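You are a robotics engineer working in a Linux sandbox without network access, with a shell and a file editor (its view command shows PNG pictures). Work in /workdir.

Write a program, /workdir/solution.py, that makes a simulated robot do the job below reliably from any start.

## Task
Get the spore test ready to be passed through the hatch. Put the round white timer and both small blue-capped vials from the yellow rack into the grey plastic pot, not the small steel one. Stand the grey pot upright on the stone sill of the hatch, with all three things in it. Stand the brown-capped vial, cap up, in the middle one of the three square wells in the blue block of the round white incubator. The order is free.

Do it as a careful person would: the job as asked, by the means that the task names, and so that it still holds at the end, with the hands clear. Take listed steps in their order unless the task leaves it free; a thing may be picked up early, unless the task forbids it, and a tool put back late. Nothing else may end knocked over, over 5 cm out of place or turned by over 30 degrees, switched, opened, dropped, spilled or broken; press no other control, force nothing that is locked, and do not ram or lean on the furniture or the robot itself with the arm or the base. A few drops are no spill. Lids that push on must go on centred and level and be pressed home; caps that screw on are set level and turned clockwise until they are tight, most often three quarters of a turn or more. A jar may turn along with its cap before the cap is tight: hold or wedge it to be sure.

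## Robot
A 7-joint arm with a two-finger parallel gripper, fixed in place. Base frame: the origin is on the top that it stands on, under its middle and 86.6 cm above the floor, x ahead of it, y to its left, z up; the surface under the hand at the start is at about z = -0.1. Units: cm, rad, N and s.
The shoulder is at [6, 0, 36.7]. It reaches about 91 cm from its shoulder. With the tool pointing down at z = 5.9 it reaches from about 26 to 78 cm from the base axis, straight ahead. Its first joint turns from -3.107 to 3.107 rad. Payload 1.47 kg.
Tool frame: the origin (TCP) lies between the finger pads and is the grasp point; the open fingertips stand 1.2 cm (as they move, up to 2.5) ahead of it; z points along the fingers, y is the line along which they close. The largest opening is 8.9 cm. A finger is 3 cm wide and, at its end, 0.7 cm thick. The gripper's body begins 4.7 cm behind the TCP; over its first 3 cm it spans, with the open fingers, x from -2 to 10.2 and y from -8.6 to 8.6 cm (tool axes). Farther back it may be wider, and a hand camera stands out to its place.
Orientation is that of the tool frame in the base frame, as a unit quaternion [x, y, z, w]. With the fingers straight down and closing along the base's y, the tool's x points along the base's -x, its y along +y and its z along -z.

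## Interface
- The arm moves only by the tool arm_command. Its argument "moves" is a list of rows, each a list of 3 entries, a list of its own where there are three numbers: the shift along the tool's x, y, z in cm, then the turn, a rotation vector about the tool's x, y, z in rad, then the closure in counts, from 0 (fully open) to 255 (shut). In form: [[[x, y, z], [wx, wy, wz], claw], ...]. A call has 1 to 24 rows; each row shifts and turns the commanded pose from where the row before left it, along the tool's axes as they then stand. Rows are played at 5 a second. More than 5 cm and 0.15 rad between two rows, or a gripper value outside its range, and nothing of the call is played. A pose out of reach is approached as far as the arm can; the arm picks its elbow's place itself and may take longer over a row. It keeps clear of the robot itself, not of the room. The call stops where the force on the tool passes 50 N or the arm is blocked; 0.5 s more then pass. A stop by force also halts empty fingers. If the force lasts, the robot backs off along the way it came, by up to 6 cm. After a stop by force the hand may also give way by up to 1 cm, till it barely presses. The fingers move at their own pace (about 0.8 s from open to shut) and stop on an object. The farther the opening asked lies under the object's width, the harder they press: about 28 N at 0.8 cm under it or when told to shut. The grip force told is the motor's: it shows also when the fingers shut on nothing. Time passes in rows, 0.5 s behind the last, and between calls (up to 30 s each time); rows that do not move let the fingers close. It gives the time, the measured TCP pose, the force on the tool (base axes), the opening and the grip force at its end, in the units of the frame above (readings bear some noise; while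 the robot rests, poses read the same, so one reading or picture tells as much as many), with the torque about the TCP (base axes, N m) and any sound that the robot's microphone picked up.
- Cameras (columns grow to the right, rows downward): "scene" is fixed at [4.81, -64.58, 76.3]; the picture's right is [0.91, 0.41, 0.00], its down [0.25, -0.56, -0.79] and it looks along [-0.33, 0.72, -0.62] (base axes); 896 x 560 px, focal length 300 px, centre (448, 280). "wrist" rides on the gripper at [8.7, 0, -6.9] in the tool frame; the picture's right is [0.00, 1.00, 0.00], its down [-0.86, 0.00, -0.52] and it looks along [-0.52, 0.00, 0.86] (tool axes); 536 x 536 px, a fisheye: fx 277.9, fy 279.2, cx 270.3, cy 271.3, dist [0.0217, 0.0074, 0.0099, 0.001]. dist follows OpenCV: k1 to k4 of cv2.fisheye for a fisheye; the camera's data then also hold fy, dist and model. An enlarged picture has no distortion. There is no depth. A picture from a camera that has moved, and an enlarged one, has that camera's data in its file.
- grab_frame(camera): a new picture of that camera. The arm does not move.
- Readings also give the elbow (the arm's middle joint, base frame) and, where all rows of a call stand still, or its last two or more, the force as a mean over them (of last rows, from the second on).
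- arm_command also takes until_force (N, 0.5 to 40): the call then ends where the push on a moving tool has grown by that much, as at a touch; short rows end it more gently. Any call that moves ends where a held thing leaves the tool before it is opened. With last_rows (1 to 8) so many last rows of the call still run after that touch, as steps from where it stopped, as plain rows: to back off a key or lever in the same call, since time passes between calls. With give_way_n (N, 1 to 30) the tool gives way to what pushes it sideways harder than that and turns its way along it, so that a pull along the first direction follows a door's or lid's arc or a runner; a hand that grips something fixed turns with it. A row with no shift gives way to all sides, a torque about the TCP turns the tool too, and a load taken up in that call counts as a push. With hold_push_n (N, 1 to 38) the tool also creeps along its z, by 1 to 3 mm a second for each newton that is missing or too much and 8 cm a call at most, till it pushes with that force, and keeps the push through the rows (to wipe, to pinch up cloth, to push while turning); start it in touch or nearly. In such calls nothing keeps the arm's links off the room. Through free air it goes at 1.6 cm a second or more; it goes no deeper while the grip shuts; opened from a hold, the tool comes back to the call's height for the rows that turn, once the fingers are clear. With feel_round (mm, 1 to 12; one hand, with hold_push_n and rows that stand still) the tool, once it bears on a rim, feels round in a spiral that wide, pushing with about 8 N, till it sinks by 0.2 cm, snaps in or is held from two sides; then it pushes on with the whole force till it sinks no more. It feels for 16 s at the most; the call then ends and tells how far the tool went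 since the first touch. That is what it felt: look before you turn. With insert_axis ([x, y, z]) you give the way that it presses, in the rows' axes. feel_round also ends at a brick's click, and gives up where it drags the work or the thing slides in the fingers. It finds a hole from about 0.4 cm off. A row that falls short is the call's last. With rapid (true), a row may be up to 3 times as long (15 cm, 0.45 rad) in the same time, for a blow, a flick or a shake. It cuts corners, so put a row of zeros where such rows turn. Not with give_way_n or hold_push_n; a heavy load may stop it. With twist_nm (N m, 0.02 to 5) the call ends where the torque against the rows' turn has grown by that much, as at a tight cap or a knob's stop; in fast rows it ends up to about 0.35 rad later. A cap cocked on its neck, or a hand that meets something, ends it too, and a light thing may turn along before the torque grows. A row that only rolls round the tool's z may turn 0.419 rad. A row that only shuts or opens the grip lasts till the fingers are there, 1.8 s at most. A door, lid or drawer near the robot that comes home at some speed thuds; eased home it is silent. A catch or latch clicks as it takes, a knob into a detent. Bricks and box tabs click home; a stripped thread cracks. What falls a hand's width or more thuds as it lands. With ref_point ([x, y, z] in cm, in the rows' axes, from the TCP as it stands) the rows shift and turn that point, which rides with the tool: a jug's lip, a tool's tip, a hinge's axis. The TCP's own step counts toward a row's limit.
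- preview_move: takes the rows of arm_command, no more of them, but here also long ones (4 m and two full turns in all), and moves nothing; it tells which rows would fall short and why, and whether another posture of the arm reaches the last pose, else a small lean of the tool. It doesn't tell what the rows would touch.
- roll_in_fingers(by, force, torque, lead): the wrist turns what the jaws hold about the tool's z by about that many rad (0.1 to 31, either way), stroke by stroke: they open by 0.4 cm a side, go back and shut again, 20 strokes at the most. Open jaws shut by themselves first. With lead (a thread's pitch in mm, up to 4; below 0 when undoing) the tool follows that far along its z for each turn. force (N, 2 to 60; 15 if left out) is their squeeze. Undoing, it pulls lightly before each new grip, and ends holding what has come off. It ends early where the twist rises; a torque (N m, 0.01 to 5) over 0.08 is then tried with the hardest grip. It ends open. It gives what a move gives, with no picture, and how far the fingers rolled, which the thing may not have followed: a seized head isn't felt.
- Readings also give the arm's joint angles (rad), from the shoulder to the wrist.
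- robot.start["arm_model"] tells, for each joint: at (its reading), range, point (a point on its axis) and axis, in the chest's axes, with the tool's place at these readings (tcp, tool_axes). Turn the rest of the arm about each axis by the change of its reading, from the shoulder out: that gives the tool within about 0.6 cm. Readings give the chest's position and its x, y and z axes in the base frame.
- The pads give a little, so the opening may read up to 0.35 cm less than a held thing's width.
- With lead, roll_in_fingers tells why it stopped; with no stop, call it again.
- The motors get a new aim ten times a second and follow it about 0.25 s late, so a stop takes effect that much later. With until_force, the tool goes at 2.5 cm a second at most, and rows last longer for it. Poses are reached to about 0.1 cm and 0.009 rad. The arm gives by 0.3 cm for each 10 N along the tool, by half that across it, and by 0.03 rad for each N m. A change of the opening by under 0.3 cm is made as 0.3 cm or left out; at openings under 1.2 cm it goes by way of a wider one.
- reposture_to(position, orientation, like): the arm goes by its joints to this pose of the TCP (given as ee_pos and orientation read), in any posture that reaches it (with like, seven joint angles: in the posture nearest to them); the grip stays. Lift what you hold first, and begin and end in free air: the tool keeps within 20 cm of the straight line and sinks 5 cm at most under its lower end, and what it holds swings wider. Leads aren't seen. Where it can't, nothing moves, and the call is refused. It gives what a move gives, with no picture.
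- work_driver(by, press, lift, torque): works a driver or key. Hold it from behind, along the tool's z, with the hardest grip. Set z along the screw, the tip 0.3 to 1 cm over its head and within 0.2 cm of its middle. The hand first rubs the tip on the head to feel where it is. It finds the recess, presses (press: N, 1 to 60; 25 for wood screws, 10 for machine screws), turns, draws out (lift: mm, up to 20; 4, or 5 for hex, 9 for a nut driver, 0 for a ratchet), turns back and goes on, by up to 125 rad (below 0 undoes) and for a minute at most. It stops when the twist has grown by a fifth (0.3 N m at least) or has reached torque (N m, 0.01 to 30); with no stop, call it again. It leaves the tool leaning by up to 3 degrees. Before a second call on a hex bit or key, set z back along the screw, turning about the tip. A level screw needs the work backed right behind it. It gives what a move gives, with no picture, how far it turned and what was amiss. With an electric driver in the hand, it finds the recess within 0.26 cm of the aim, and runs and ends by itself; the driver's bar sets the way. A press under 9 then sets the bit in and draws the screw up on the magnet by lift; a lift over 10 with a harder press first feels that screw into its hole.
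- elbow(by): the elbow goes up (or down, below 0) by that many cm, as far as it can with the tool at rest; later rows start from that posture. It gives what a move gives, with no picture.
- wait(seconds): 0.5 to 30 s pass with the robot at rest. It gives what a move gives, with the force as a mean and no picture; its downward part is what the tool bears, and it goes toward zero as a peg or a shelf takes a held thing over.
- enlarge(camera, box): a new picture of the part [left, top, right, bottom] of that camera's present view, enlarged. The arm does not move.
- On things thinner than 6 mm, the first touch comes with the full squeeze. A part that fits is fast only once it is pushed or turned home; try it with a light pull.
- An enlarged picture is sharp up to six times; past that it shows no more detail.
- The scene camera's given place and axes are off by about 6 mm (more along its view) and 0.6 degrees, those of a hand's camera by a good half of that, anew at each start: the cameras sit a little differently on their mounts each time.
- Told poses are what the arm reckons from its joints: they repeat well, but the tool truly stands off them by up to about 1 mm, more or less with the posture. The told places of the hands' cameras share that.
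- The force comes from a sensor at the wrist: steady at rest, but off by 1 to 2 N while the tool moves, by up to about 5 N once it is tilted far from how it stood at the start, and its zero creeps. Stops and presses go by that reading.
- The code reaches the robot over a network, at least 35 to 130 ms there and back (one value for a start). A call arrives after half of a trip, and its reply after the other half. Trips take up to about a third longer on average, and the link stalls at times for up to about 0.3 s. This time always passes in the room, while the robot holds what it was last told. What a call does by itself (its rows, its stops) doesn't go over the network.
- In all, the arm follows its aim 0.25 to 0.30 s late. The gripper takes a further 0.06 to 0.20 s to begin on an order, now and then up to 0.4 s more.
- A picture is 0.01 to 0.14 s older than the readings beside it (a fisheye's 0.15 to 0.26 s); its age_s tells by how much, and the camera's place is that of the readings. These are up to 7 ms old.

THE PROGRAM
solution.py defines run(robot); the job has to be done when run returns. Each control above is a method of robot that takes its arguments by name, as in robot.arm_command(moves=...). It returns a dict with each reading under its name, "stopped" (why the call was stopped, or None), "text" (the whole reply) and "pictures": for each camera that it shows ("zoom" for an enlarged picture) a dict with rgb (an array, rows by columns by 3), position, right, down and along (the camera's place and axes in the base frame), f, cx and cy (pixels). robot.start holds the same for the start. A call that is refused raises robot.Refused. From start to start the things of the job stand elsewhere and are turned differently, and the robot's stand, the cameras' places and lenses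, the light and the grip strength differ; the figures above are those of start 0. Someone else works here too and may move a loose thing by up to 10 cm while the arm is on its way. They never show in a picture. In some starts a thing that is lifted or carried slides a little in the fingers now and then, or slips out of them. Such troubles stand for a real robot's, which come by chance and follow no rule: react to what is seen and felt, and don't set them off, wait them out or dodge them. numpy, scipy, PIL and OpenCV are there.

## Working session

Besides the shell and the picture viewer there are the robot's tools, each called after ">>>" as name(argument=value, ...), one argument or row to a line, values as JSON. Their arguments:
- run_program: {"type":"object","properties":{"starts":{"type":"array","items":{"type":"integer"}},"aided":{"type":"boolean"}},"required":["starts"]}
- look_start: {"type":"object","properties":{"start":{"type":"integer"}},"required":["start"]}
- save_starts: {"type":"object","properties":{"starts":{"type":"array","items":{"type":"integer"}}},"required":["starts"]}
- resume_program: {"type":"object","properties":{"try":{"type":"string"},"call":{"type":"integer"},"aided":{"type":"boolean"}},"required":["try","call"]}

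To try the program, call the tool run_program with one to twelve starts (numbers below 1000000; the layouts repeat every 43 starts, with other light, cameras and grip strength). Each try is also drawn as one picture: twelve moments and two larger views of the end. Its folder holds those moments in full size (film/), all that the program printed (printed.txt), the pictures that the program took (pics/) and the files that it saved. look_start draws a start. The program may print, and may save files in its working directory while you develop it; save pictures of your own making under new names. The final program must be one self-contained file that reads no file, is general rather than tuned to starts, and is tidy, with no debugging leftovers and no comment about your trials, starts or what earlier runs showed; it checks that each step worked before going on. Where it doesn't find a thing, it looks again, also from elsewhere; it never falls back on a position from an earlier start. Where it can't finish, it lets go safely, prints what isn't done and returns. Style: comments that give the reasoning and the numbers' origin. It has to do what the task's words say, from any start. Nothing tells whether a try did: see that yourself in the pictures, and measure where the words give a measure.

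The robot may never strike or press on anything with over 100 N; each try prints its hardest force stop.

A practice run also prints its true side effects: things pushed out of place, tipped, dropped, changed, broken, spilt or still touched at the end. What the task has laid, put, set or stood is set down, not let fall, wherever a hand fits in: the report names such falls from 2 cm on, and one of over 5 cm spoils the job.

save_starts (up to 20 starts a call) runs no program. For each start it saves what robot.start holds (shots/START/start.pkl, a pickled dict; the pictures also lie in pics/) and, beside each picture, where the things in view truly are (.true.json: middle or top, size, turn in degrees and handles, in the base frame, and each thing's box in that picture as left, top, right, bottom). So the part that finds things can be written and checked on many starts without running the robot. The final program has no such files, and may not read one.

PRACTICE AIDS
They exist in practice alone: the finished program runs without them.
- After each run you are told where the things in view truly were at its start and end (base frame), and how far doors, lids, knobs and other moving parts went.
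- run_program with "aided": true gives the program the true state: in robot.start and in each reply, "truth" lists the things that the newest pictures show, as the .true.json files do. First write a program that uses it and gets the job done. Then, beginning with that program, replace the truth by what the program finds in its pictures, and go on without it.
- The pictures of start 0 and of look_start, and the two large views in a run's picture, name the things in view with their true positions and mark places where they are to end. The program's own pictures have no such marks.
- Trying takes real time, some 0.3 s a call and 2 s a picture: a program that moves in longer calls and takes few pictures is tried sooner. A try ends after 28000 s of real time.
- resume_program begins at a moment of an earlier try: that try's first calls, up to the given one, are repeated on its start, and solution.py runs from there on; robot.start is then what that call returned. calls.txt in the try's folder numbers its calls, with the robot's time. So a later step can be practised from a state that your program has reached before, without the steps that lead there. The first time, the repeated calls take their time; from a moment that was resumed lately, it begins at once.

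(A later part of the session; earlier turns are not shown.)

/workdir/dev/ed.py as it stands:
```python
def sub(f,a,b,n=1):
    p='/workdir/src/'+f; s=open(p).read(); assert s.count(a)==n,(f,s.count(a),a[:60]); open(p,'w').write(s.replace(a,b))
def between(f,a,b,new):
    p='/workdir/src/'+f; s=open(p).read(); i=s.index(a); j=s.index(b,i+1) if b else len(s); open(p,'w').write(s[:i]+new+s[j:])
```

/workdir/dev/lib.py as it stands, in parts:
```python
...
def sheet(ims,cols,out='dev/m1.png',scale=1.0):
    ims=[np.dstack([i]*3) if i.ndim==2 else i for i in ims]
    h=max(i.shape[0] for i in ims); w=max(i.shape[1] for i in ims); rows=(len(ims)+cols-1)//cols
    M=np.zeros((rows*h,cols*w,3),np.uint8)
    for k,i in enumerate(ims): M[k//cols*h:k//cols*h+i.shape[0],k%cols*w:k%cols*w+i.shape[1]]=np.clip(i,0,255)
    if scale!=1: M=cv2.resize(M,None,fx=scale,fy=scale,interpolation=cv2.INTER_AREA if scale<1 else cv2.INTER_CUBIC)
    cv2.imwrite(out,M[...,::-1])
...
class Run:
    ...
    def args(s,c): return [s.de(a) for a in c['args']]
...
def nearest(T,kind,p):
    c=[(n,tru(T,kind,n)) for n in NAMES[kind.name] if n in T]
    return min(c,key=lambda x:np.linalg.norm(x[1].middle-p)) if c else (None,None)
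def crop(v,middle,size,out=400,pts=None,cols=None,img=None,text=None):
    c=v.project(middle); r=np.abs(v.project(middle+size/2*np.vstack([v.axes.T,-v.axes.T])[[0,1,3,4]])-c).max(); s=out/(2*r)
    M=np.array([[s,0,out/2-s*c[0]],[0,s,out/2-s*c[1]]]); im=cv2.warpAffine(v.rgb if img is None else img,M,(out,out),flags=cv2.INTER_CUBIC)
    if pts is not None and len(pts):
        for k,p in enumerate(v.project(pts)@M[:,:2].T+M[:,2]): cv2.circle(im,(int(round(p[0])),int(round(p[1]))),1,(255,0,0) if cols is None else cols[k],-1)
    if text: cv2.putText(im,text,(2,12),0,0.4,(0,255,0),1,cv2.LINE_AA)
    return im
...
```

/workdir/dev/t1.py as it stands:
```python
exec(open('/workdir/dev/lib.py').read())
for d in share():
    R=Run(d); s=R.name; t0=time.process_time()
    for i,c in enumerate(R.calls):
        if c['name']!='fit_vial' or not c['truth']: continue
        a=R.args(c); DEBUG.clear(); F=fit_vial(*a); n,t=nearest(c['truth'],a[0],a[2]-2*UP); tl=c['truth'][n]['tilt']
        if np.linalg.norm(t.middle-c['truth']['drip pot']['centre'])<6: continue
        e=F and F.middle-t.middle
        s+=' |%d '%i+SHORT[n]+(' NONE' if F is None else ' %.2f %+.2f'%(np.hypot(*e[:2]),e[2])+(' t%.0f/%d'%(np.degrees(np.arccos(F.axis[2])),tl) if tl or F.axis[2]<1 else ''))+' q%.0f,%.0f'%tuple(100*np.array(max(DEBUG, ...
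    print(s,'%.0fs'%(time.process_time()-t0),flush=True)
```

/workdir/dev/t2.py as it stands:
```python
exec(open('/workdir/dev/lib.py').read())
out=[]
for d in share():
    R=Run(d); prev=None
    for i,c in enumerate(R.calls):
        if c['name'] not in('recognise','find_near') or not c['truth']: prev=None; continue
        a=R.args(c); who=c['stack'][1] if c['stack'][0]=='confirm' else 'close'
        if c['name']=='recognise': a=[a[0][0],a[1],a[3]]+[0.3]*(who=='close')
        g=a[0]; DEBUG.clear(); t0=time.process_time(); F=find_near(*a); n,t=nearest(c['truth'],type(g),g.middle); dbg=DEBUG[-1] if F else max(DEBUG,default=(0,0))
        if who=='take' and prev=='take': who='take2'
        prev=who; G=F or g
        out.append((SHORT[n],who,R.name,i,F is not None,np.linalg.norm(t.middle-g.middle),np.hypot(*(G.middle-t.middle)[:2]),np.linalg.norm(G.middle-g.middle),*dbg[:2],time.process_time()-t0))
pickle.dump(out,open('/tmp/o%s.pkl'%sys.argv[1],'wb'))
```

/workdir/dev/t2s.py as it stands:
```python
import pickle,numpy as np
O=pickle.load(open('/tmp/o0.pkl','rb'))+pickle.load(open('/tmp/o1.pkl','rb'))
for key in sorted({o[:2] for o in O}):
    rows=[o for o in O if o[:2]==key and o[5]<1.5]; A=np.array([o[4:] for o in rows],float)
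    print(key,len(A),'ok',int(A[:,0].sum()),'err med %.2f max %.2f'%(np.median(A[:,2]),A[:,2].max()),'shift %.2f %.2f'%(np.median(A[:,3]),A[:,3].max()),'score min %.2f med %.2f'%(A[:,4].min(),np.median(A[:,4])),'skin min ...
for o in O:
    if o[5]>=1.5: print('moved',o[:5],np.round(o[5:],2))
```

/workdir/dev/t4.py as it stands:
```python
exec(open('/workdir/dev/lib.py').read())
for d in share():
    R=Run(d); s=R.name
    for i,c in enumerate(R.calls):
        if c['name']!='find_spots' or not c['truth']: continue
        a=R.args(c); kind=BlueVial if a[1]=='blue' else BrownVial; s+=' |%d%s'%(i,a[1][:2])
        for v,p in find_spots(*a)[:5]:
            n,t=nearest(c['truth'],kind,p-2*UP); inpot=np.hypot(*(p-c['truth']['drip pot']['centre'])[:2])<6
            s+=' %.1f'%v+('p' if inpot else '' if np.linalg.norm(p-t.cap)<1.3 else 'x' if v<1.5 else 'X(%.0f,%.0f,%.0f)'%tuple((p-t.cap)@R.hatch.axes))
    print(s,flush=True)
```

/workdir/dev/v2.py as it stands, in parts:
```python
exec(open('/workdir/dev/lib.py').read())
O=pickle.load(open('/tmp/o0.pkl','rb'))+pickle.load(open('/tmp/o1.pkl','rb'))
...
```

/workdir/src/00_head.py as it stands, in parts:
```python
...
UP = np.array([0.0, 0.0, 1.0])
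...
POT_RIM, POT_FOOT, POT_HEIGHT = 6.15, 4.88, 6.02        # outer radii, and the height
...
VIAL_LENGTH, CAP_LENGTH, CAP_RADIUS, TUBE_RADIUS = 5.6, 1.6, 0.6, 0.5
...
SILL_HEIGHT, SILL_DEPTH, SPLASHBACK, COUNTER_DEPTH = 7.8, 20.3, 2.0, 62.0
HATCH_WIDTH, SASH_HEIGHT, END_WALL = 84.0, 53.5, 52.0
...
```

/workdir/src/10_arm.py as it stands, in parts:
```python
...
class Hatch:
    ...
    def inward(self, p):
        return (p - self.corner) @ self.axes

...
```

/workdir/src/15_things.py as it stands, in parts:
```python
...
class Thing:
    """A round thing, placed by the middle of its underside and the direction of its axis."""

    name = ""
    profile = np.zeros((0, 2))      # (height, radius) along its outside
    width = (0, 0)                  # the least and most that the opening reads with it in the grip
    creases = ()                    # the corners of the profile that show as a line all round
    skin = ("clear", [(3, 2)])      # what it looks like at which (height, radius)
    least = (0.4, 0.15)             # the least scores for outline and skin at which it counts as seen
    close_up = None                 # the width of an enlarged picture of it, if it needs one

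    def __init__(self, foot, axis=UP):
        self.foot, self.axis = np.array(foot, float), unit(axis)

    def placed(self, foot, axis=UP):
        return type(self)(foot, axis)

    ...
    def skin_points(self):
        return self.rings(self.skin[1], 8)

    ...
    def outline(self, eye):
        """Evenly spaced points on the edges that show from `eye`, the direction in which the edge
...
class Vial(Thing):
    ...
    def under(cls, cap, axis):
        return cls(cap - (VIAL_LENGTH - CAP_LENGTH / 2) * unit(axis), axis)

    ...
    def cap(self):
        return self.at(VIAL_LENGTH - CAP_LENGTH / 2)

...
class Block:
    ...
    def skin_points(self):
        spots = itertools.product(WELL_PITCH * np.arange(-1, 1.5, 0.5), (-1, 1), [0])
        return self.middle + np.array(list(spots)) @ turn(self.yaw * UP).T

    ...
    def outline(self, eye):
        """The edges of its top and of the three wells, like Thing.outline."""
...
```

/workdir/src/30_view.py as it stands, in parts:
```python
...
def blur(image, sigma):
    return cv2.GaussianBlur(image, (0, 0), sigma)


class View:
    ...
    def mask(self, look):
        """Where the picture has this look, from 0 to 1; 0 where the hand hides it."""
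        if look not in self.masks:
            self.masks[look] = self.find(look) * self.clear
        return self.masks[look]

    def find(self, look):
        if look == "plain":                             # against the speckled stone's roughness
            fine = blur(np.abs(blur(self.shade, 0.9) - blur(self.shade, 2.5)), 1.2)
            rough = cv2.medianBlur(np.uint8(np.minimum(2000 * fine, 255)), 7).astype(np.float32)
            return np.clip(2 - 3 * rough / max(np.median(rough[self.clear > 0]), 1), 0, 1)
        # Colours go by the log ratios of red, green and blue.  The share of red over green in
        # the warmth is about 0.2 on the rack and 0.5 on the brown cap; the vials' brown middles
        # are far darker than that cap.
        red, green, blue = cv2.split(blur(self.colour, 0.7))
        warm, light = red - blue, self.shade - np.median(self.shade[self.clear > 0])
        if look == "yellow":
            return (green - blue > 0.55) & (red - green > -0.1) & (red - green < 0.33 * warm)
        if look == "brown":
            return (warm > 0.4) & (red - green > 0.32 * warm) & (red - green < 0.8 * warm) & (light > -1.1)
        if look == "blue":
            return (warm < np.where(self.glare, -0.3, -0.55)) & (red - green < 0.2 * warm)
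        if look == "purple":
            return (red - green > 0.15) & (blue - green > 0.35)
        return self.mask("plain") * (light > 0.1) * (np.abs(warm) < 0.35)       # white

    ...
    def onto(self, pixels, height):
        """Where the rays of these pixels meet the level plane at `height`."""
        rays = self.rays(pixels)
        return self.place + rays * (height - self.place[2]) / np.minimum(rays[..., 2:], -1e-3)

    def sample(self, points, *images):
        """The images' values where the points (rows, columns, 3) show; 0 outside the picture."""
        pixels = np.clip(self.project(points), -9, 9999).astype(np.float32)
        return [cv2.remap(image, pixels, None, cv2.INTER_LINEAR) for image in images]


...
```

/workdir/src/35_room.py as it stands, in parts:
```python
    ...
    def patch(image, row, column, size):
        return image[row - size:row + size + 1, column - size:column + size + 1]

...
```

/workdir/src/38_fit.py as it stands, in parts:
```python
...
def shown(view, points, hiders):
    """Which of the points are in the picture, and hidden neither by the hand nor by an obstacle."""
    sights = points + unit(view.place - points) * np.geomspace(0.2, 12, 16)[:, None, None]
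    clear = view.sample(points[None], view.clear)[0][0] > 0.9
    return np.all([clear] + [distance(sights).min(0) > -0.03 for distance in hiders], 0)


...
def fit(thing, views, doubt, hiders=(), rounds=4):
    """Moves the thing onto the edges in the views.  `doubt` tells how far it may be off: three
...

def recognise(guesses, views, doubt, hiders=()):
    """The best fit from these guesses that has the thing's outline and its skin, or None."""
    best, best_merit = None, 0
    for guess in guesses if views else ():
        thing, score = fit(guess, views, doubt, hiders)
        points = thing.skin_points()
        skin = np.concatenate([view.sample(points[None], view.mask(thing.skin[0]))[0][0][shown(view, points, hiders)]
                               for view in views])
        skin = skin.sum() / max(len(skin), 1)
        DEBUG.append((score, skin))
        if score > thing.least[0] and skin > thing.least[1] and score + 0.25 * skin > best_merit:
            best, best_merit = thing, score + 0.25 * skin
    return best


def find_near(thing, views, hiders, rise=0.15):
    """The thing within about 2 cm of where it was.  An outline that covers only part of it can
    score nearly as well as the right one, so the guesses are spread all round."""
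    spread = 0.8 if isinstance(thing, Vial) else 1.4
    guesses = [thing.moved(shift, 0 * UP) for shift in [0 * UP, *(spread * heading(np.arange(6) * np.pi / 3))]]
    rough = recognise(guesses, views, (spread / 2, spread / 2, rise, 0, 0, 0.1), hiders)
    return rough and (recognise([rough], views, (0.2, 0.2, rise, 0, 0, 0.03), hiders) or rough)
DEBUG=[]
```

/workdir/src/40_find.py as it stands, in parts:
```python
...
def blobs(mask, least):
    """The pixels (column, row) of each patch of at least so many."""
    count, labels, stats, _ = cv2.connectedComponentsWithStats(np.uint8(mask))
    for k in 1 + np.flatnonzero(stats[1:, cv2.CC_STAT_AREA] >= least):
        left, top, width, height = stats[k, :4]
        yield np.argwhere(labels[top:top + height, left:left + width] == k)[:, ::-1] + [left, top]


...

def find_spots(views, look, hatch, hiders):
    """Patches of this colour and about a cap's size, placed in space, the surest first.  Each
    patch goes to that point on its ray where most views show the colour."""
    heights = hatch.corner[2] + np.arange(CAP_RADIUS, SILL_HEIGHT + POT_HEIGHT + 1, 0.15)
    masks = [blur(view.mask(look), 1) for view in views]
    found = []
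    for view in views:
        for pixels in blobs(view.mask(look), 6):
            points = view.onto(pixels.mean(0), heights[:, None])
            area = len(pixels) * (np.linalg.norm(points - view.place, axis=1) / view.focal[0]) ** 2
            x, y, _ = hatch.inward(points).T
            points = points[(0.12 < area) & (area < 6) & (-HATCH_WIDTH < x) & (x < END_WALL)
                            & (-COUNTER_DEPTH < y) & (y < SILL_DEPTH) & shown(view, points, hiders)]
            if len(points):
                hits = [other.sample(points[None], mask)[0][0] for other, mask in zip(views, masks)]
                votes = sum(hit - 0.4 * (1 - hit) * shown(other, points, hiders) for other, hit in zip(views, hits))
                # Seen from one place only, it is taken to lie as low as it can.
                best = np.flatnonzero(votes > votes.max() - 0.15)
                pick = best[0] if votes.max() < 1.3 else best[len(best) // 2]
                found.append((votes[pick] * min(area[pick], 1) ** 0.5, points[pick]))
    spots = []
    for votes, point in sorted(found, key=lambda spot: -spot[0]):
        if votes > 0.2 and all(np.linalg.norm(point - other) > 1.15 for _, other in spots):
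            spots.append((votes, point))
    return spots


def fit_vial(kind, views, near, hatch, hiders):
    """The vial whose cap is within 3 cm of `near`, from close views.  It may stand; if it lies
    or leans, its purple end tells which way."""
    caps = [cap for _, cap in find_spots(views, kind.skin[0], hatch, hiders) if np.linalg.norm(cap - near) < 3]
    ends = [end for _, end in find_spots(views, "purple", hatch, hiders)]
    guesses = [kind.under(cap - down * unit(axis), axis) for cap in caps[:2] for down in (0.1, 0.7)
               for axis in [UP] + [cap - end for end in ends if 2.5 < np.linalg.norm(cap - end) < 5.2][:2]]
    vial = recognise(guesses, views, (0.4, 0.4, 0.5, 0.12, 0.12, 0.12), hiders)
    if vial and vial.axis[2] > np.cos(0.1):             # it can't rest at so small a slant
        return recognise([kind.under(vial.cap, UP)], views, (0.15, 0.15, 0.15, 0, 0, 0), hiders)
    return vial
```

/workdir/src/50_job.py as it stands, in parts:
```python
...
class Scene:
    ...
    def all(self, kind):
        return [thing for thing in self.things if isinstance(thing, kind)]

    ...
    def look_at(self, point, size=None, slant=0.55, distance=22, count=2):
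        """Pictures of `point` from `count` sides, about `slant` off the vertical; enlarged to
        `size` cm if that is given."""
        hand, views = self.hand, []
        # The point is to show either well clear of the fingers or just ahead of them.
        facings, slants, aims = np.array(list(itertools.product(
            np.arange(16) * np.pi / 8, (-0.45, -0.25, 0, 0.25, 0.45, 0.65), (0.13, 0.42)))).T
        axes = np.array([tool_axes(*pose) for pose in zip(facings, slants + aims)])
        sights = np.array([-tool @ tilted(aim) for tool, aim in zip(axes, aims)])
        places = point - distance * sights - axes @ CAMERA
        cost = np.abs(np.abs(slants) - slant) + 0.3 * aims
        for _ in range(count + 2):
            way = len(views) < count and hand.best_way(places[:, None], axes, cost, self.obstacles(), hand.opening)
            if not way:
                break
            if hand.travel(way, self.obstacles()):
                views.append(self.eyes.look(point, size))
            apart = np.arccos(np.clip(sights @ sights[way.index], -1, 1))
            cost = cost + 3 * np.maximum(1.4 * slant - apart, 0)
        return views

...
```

View /workdir/dev/m1.png

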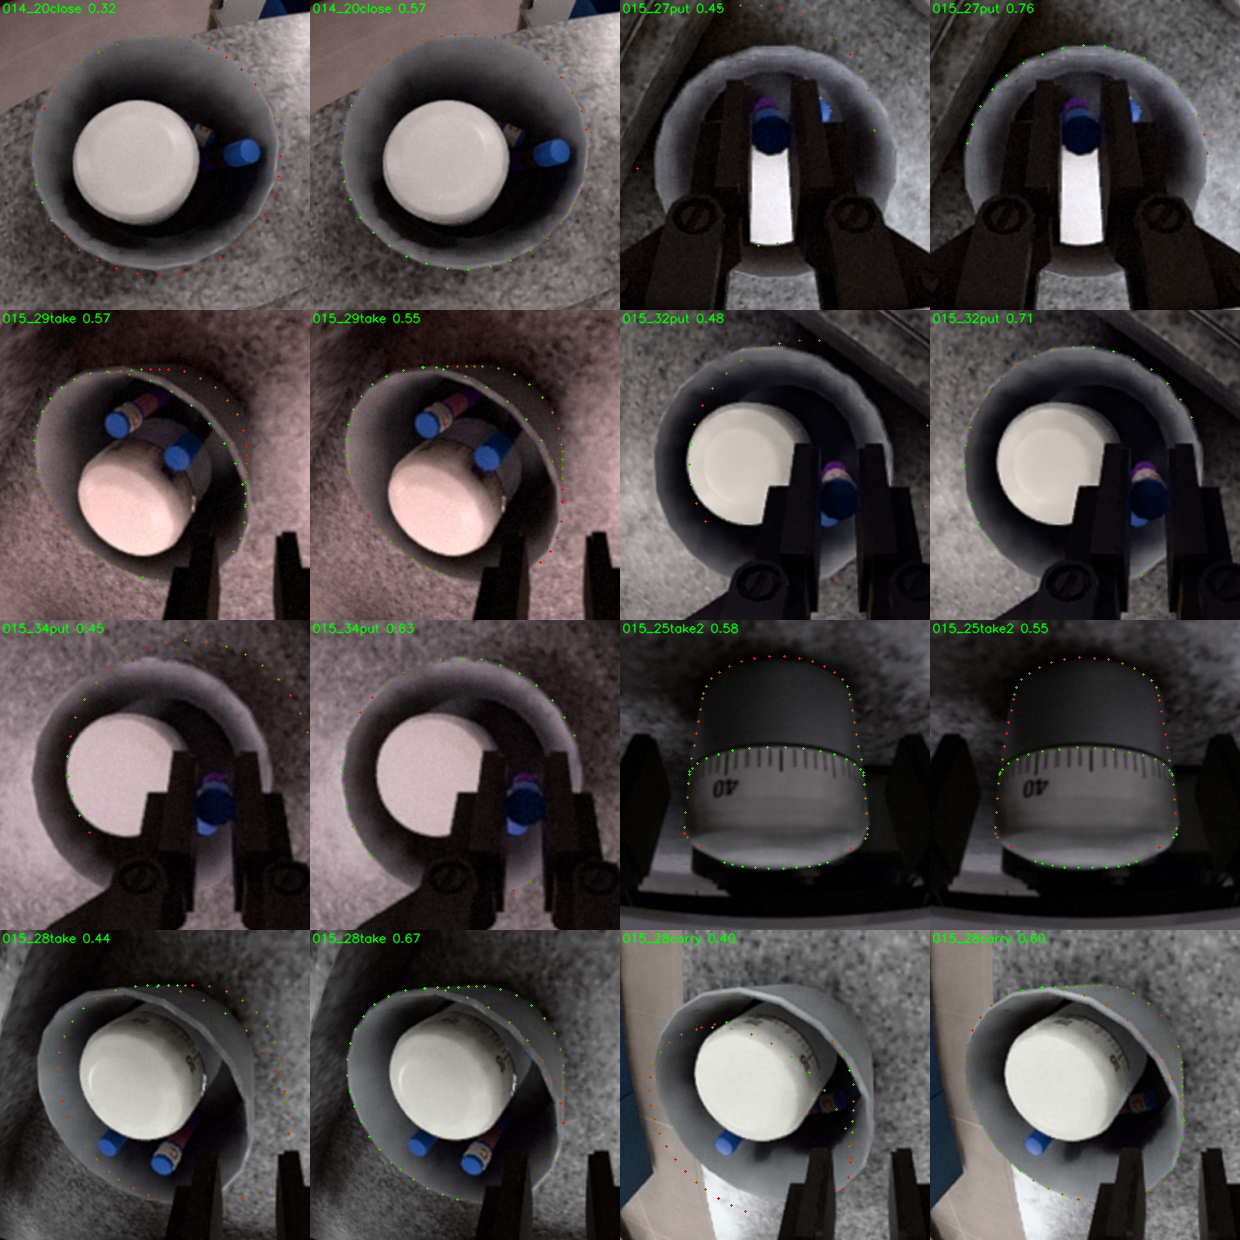

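```bash
cd /workdir && python - <<'EOF'
exec(open('dev/ed.py').read())
sub('15_things.py','''    skin = ("clear", [(3, 2)])      # what it looks like at which (height, radius)
    least = (0.4, 0.15)  ''','''    skin = None                     # its telling look, if any, and at which (height, radius)
    least = (0.42, 0.0)  ''')
between('38_fit.py','def recognise(','def find_near','''def skin_score(thing, views, hiders):
    """The share of the thing's visible skin that looks as it should."""
    if not thing.skin:
        return 0
    points = thing.skin_points()
    hits = np.concatenate([view.sample(points[None], view.mask(thing.skin[0]))[0][0][shown(view, points, hiders)]
                           for view in views])
    return hits.sum() / max(len(hits), 1)


def recognise(guesses, views, doubt, hiders):
    """The best fit from these guesses that has the thing's outline and its skin, or None."""
    best, best_merit = None, 0
    for guess in guesses if views else ():
        thing, score = fit(guess, views, doubt, hiders)
        skin = skin_score(thing, views, hiders)
        DEBUG.append((score, skin))
        if score >= thing.least[0] and skin >= thing.least[1] and score + 0.25 * skin > best_merit:
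            best, best_merit = thing, score + 0.25 * skin
    return best


''')
between('40_find.py','def find_spots(','def fit_vial','''def find_spots(views, look, hatch, hiders):
    """Patches of this colour and about a cap's size, placed in space: (votes, point), the surest
    first.  Each patch goes to that point on its ray where most views show such a patch."""
    heights = hatch.corner[2] + np.arange(CAP_RADIUS, SILL_HEIGHT + POT_HEIGHT + 1, 0.15)
    patches = [list(blobs(view.mask(look), 6)) for view in views]
    sizes = [np.zeros(view.clear.shape, np.float32) for view in views]
    for size, found in zip(sizes, patches):
        for pixels in found:
            size[pixels[:, 1], pixels[:, 0]] = len(pixels)
    images = [(blur(view.mask(look), 1), cv2.dilate(size, np.ones((5, 5)))) for view, size in zip(views, sizes)]

    def area(view, points, pixels):                     # a cap covers 1.1 to 2.2 square cm
        return pixels * (np.linalg.norm(points - view.place, axis=1) / view.focal[0]) ** 2

    found = []
    for view, pixels in ((view, pixels) for view, some in zip(views, patches) for pixels in some):
        points = view.onto(pixels.mean(0), heights[:, None])
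        size, (x, y, _) = area(view, points, len(pixels)), hatch.inward(points).T
        keep = ((0.12 < size) & (size < 6) & (-HATCH_WIDTH < x) & (x < END_WALL)
                & (-COUNTER_DEPTH < y) & (y < SILL_DEPTH) & shown(view, points, hiders))
        if keep.any():
            points, size, votes = points[keep], size[keep], 0
            for other, pair in zip(views, images):
                (hit,), (count,) = other.sample(points[None], *pair)
                votes = votes + hit * (area(other, points, count) < 6) - 0.4 * (1 - hit) * shown(other, points, hiders)
            # Seen from one place only, it is taken to lie as low as it can.
            best = np.flatnonzero(votes > votes.max() - 0.15)
            pick = best[0] if votes.max() < 1.3 else best[len(best) // 2]
            found.append((votes[pick] * min(size[pick], 1) ** 0.5, points[pick]))
    spots = []
    for votes, point in sorted(found, key=lambda spot: -spot[0]):
        if votes > 0.2 and all(np.linalg.norm(point - other) > 1.15 for _, other in spots):
            spots.append((votes, point))
    return spots


''')
sub('50_job.py','''            cost = cost + 3 * np.maximum(1.4 * slant - apart, 0)''','''            cost = cost + np.maximum(3 * (1.6 * slant - apart), apart - 1.6 * slant)     # best a good quarter round''')
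EOF
dev/par.sh dev/t2.py; python dev/t2s.py | grep -v "'b\|ctl"; dev/par.sh dev/t4.py; dev/par.sh dev/t1.py | tr '|' '\n' | awk '$3=="NONE" || $3>0.2 || $4>0.22 || $4<-0.22 || $5~/^t/'
```

```text
('pot', 'carry') 15 ok 15 err med 0.08 max 0.50 shift 0.46 1.06 score min 0.52 med 0.61 skin min 0.00 med 0.00 t0.2 worst ('015_31', 32)
('pot', 'close') 35 ok 35 err med 0.06 max 0.16 shift 0.28 0.67 score min 0.48 med 0.60 skin min 0.00 med 0.00 t0.2 worst ('015_31', 7)
('pot', 'put') 42 ok 42 err med 0.10 max 0.32 shift 0.22 0.46 score min 0.58 med 0.69 skin min 0.00 med 0.00 t0.1 worst ('015_5', 28)
('pot', 'take') 16 ok 16 err med 0.10 max 0.49 shift 0.12 0.46 score min 0.49 med 0.57 skin min 0.00 med 0.00 t0.2 worst ('015_5', 30)
('pot', 'take2') 13 ok 13 err med 0.11 max 0.23 shift 0.11 0.23 score min 0.50 med 0.58 skin min 0.00 med 0.00 t0.2 worst ('015_25', 72)
('tim', 'carry') 14 ok 14 err med 0.09 max 0.14 shift 0.36 0.44 score min 0.64 med 0.68 skin min 0.87 med 0.95 t0.2 worst ('015_34', 36)
('tim', 'take') 17 ok 17 err med 0.09 max 0.20 shift 0.10 0.22 score min 0.58 med 0.65 skin min 0.93 med 1.00 t0.2 worst ('015_29', 19)
('tim', 'take2') 13 ok 13 err med 0.11 max 0.17 shift 0.09 0.15 score min 0.51 med 0.56 skin min 0.00 med 0.32 t0.2 worst ('015_24', 34)
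moved ('tim', 'take2', '015_34', 19, False) [6.71 6.71 0.   0.2  0.   0.17]
moved ('tim', 'take2', '015_25', 19, False) [8.09 8.09 0.   0.37 0.02 0.18]
014_20 |8br 3.0 0.5x 0.3x 0.2x |10bl 5.0 4.9 |34br 5.0 |36bl 4.4p 0.7p |46br 5.0 |48bl 6.0p 1.3p 0.3p
015_24 |9br 3.9 1.6X(-1,1,6) 0.7x 0.6x |11bl 5.9 5.0 2.3X(28,10,-4) 0.6x 0.5x |28br 5.0 0.7x 0.6x 0.6x 0.5x |30bl 5.6 5.0 3.2 2.2X(28,10,-4) 0.7x |55br 5.0 0.6x 0.4x |57bl 6.0p 2.3X(53,-16,1) 0.8x 0.5p 0.4x |71br 5.0 |73bl 6.0p 1.7X(54,-37,-12) 1.4p 1.0x 0.9p
015_27 |9br 4.3 0.6x |11bl 5.0 4.0 |41br 5.0 0.6x |43bl 0.9x 0.2x
015_29 |9br 5.0 0.4x 0.3x |11bl 5.0 4.5 0.8x |42br 5.0 0.4x 0.3x |44bl 1.1p 1.0p 0.2x
015_32 |9br 5.0 0.5x 0.4x |11bl 5.0 3.1 0.9x 0.2p |41br 5.0 |43bl 1.3p 1.0p 0.9x 0.5p 0.4x
015_34 |9br 4.0 0.7x 0.3x |11bl 4.2 4.0 0.5x 0.5x 0.3x |28br 5.0 0.3x 0.3x |30bl 4.0 4.0 0.9x 0.3x |56br 5.0 |58bl 2.0p 1.1p 0.6x 0.2x
015_36 |9br 5.2 1.4 1.0x 0.6x 0.3x |11bl 5.0 4.9 1.9X(-66,17,-4) 1.4x 1.3x |42br 5.0 4.6 1.0x 0.6x |44bl 1.8p 1.7p 1.6X(-49,-35,-7) 1.3p 1.2p
014_23 |8br 4.0 0.8x 0.3x 0.3x |10bl 4.8 4.6 0.3x |34br 5.0 0.4x |36bl 5.2p 4.9p
015_25 |9br 4.9 0.6x 0.3x |11bl 4.8 4.3 4.0 0.7x 0.6x |28br 5.0 0.6x |30bl 4.7 4.0 1.4x 0.6x 0.4x |41br 5.0 0.6x |43bl 4.8 4.2 0.6x 0.4x |54br 5.0 0.6x |56bl 4.7 4.2 4.0 0.6x 0.4x |82br 5.0 0.6x 0.3x |84bl 4.0p 3.8p 0.4x
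015_28 |9br 3.9 0.6x |11bl 6.0 5.0 |41br 5.0 0.6x |43bl 5.6p 1.6p
015_31 |9br 4.6 4.3 1.0x |11bl 5.0 3.9 |41br 5.0 |43bl 1.0p 0.6p
015_33 |9br 4.0 0.6x 0.2x |11bl 4.6 4.0 0.5x 0.3p 0.2x |41br 5.0 0.6x |43bl 2.0p 1.9p 0.8p 0.7p
015_35 |9br 5.0 1.9X(18,-22,2) |11bl 6.0 4.7 |41br 5.0 1.6X(-18,-37,-2) |43bl 3.4p 2.0p
015_5 |9br 4.5 1.0x 0.6x |11bl 6.0 4.5 0.9x 0.9x 0.7x |41br 5.0 0.9x 0.6x |43bl 1.1x 0.9x 0.8x 0.8x 0.7p
014_20 
015_24 
015_27 
015_29 
12 blu NONE q0,0 
015_32 
42 brn 0.17 -0.34 q55,87 2s
015_34 
015_36 
13 ctl NONE q0,0 
014_23 
015_25 
015_28 
015_31 
10 brn 1.88 +4.79 t137/0 q50,49 
015_33 
015_35 
015_5 
```

```bash
cd /workdir && cat > dev/v1.py <<'EOF'
exec(open('/workdir/dev/lib.py').read())
ims=[]
for x in sys.argv[1:]:
    rn,i=x.split(':'); R=Run(rn.replace('_','_start')); c=R.calls[int(i)]; a=R.args(c); DEBUG.clear(); F=fit_vial(*a)
    print(x,np.round(DEBUG,2).tolist(),[(round(float(v),1),(p-a[2]).round(1).tolist()) for v,p in find_spots(a[1],a[0].skin[0],a[3],a[4])])
    t=nearest(c['truth'],a[0],a[2])[1] if c['truth'] else F or a[0].under(a[2],UP); print(t.cap-a[2])
    for v in a[1]:
        img=v.rgb.copy()
        for look,col in ((a[0].skin[0],(0,255,0)),('purple',(0,255,255))): img[cv2.morphologyEx(np.uint8(v.mask(look)>0.5),cv2.MORPH_GRADIENT,np.ones((2,2)))>0]=col
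        ims.append(crop(v,t.middle,9,310,F and F.outline(v.place)[0],img=img,text=x))
sheet(ims,4)
EOF
OMP_NUM_THREADS=1 python dev/v1.py 015_31:10 015_32:42 015_32:10 014_23:9
```

```text
015_31:10 [[0.4099999964237213, 0.5], [0.38999998569488525, 0.46000000834465027], [0.4399999976158142, 0.8600000143051147], [0.41999998688697815, 0.9399999976158142], [0.36000001430511475, 0.11999999731779099], [0.4099999964237213, 0.10999999940395355], [0.3100000023841858, 0.3100000023841858], [0.5, 0.49000000953674316], [0.3499999940395355, 0.3799999952316284], [0.4000000059604645, 0.5299999713897705]] [(2.0, [0.2, -0.1, 0.7]), (1.1, [-0.7, -0.4, -0.5]), (0.4, [0.1, -0.7, -2.6])]
[ 0.22 -0.15 -0.16]
015_32:42 [[0.5099999904632568, 1.0], [0.38999998569488525, 1.0], [0.550000011920929, 0.8700000047683716], [0.38999998569488525, 1.0], [0.550000011920929, 0.8799999952316284]] [(2.0, [0.1, -0.0, 0.2])]
[ 0.24 -0.1   0.02]
015_32:10 [[0.3799999952316284, 0.6200000047683716], [0.3499999940395355, 0.5], [0.3799999952316284, 1.0], [0.3700000047683716, 1.0], [0.4099999964237213, 1.0]] [(2.0, [-0.0, -0.1, 0.8]), (0.3, [2.8, -3.5, -2.7]), (0.2, [2.6, -4.1, -1.1]), (0.2, [-0.4, -3.1, -4.9])]
[-0.02  0.02 -0.08]
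014_23:9 [[0.5099999904632568, 1.0], [0.27000001072883606, 0.8500000238418579], [0.33000001311302185, 0.6200000047683716], [0.5, 1.0], [0.25999999046325684, 1.0], [0.30000001192092896, 1.0], [0.5199999809265137, 0.5600000023841858], [0.38999998569488525, 0.6200000047683716], [0.5, 1.0]] [(2.0, [0.1, -0.2, 1.1]), (0.8, [-0.4, 0.4, -0.6])]
[0.12 0.03 0.45]
```

View /workdir/dev/m1.png

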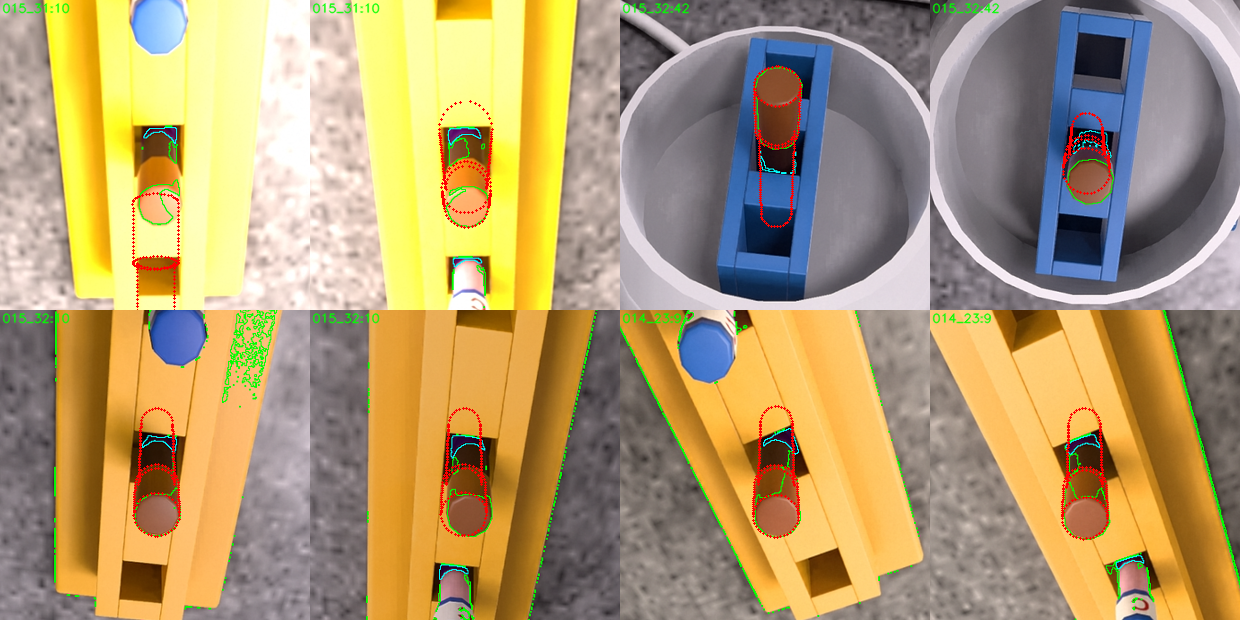

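```bash
cd /workdir && python - <<'EOF'
exec(open('dev/ed.py').read())
sub('30_view.py','''            return (warm > 0.4) & (red - green > 0.32 * warm) & (red - green < 0.8 * warm) & (light > -1.1)''','''            return (warm > 0.4 * depth) & (red - green > 0.32 * warm) & (red - green < 0.8 * warm) & (light > -1.1)''')
sub('30_view.py','''np.where(self.glare, -0.3, -0.55)''','''-0.55 * depth''')
sub('30_view.py','''        if look == "yellow":
''','''        depth = np.where(self.glare, 0.55, 1)           # overexposure washes colours out
        if look == "yellow":
''')
sub('38_fit.py','score + 0.25 * skin > best_merit:','score + 0.25 * skin > best_merit + 0.02:')
sub('40_find.py','''               for axis in [UP] + [cap - end for end in ends if 2.5 < np.linalg.norm(cap - end) < 5.2][:2]]''','''               for axis in [UP] + [cap - end for end in ends
                                   if 2.5 < np.linalg.norm(cap - end) < 5.2 and end[2] < cap[2] + 2.5][:2]]''')
sub('40_find.py','''    vial = recognise(guesses, views,''','''    vial = recognise(sorted(guesses, key=lambda guess: -guess.axis[2]), views,''')
EOF
dev/par.sh dev/t1.py | tr '|' '\n' | awk 'NF>2 && ($3=="NONE" || $3>0.2 || $4>0.22 || $4<-0.22 || $5~/^t/)'; dev/par.sh dev/t4.py | grep _31; dev/build.sh log
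```

```text
12 blu NONE q0,0 
13 ctl NONE q0,0 
015_31 |9br 5.0 1.0x |11bl 5.0 3.9 |41br 5.0 |43bl 1.0p 0.6p
1586 solution.py
```

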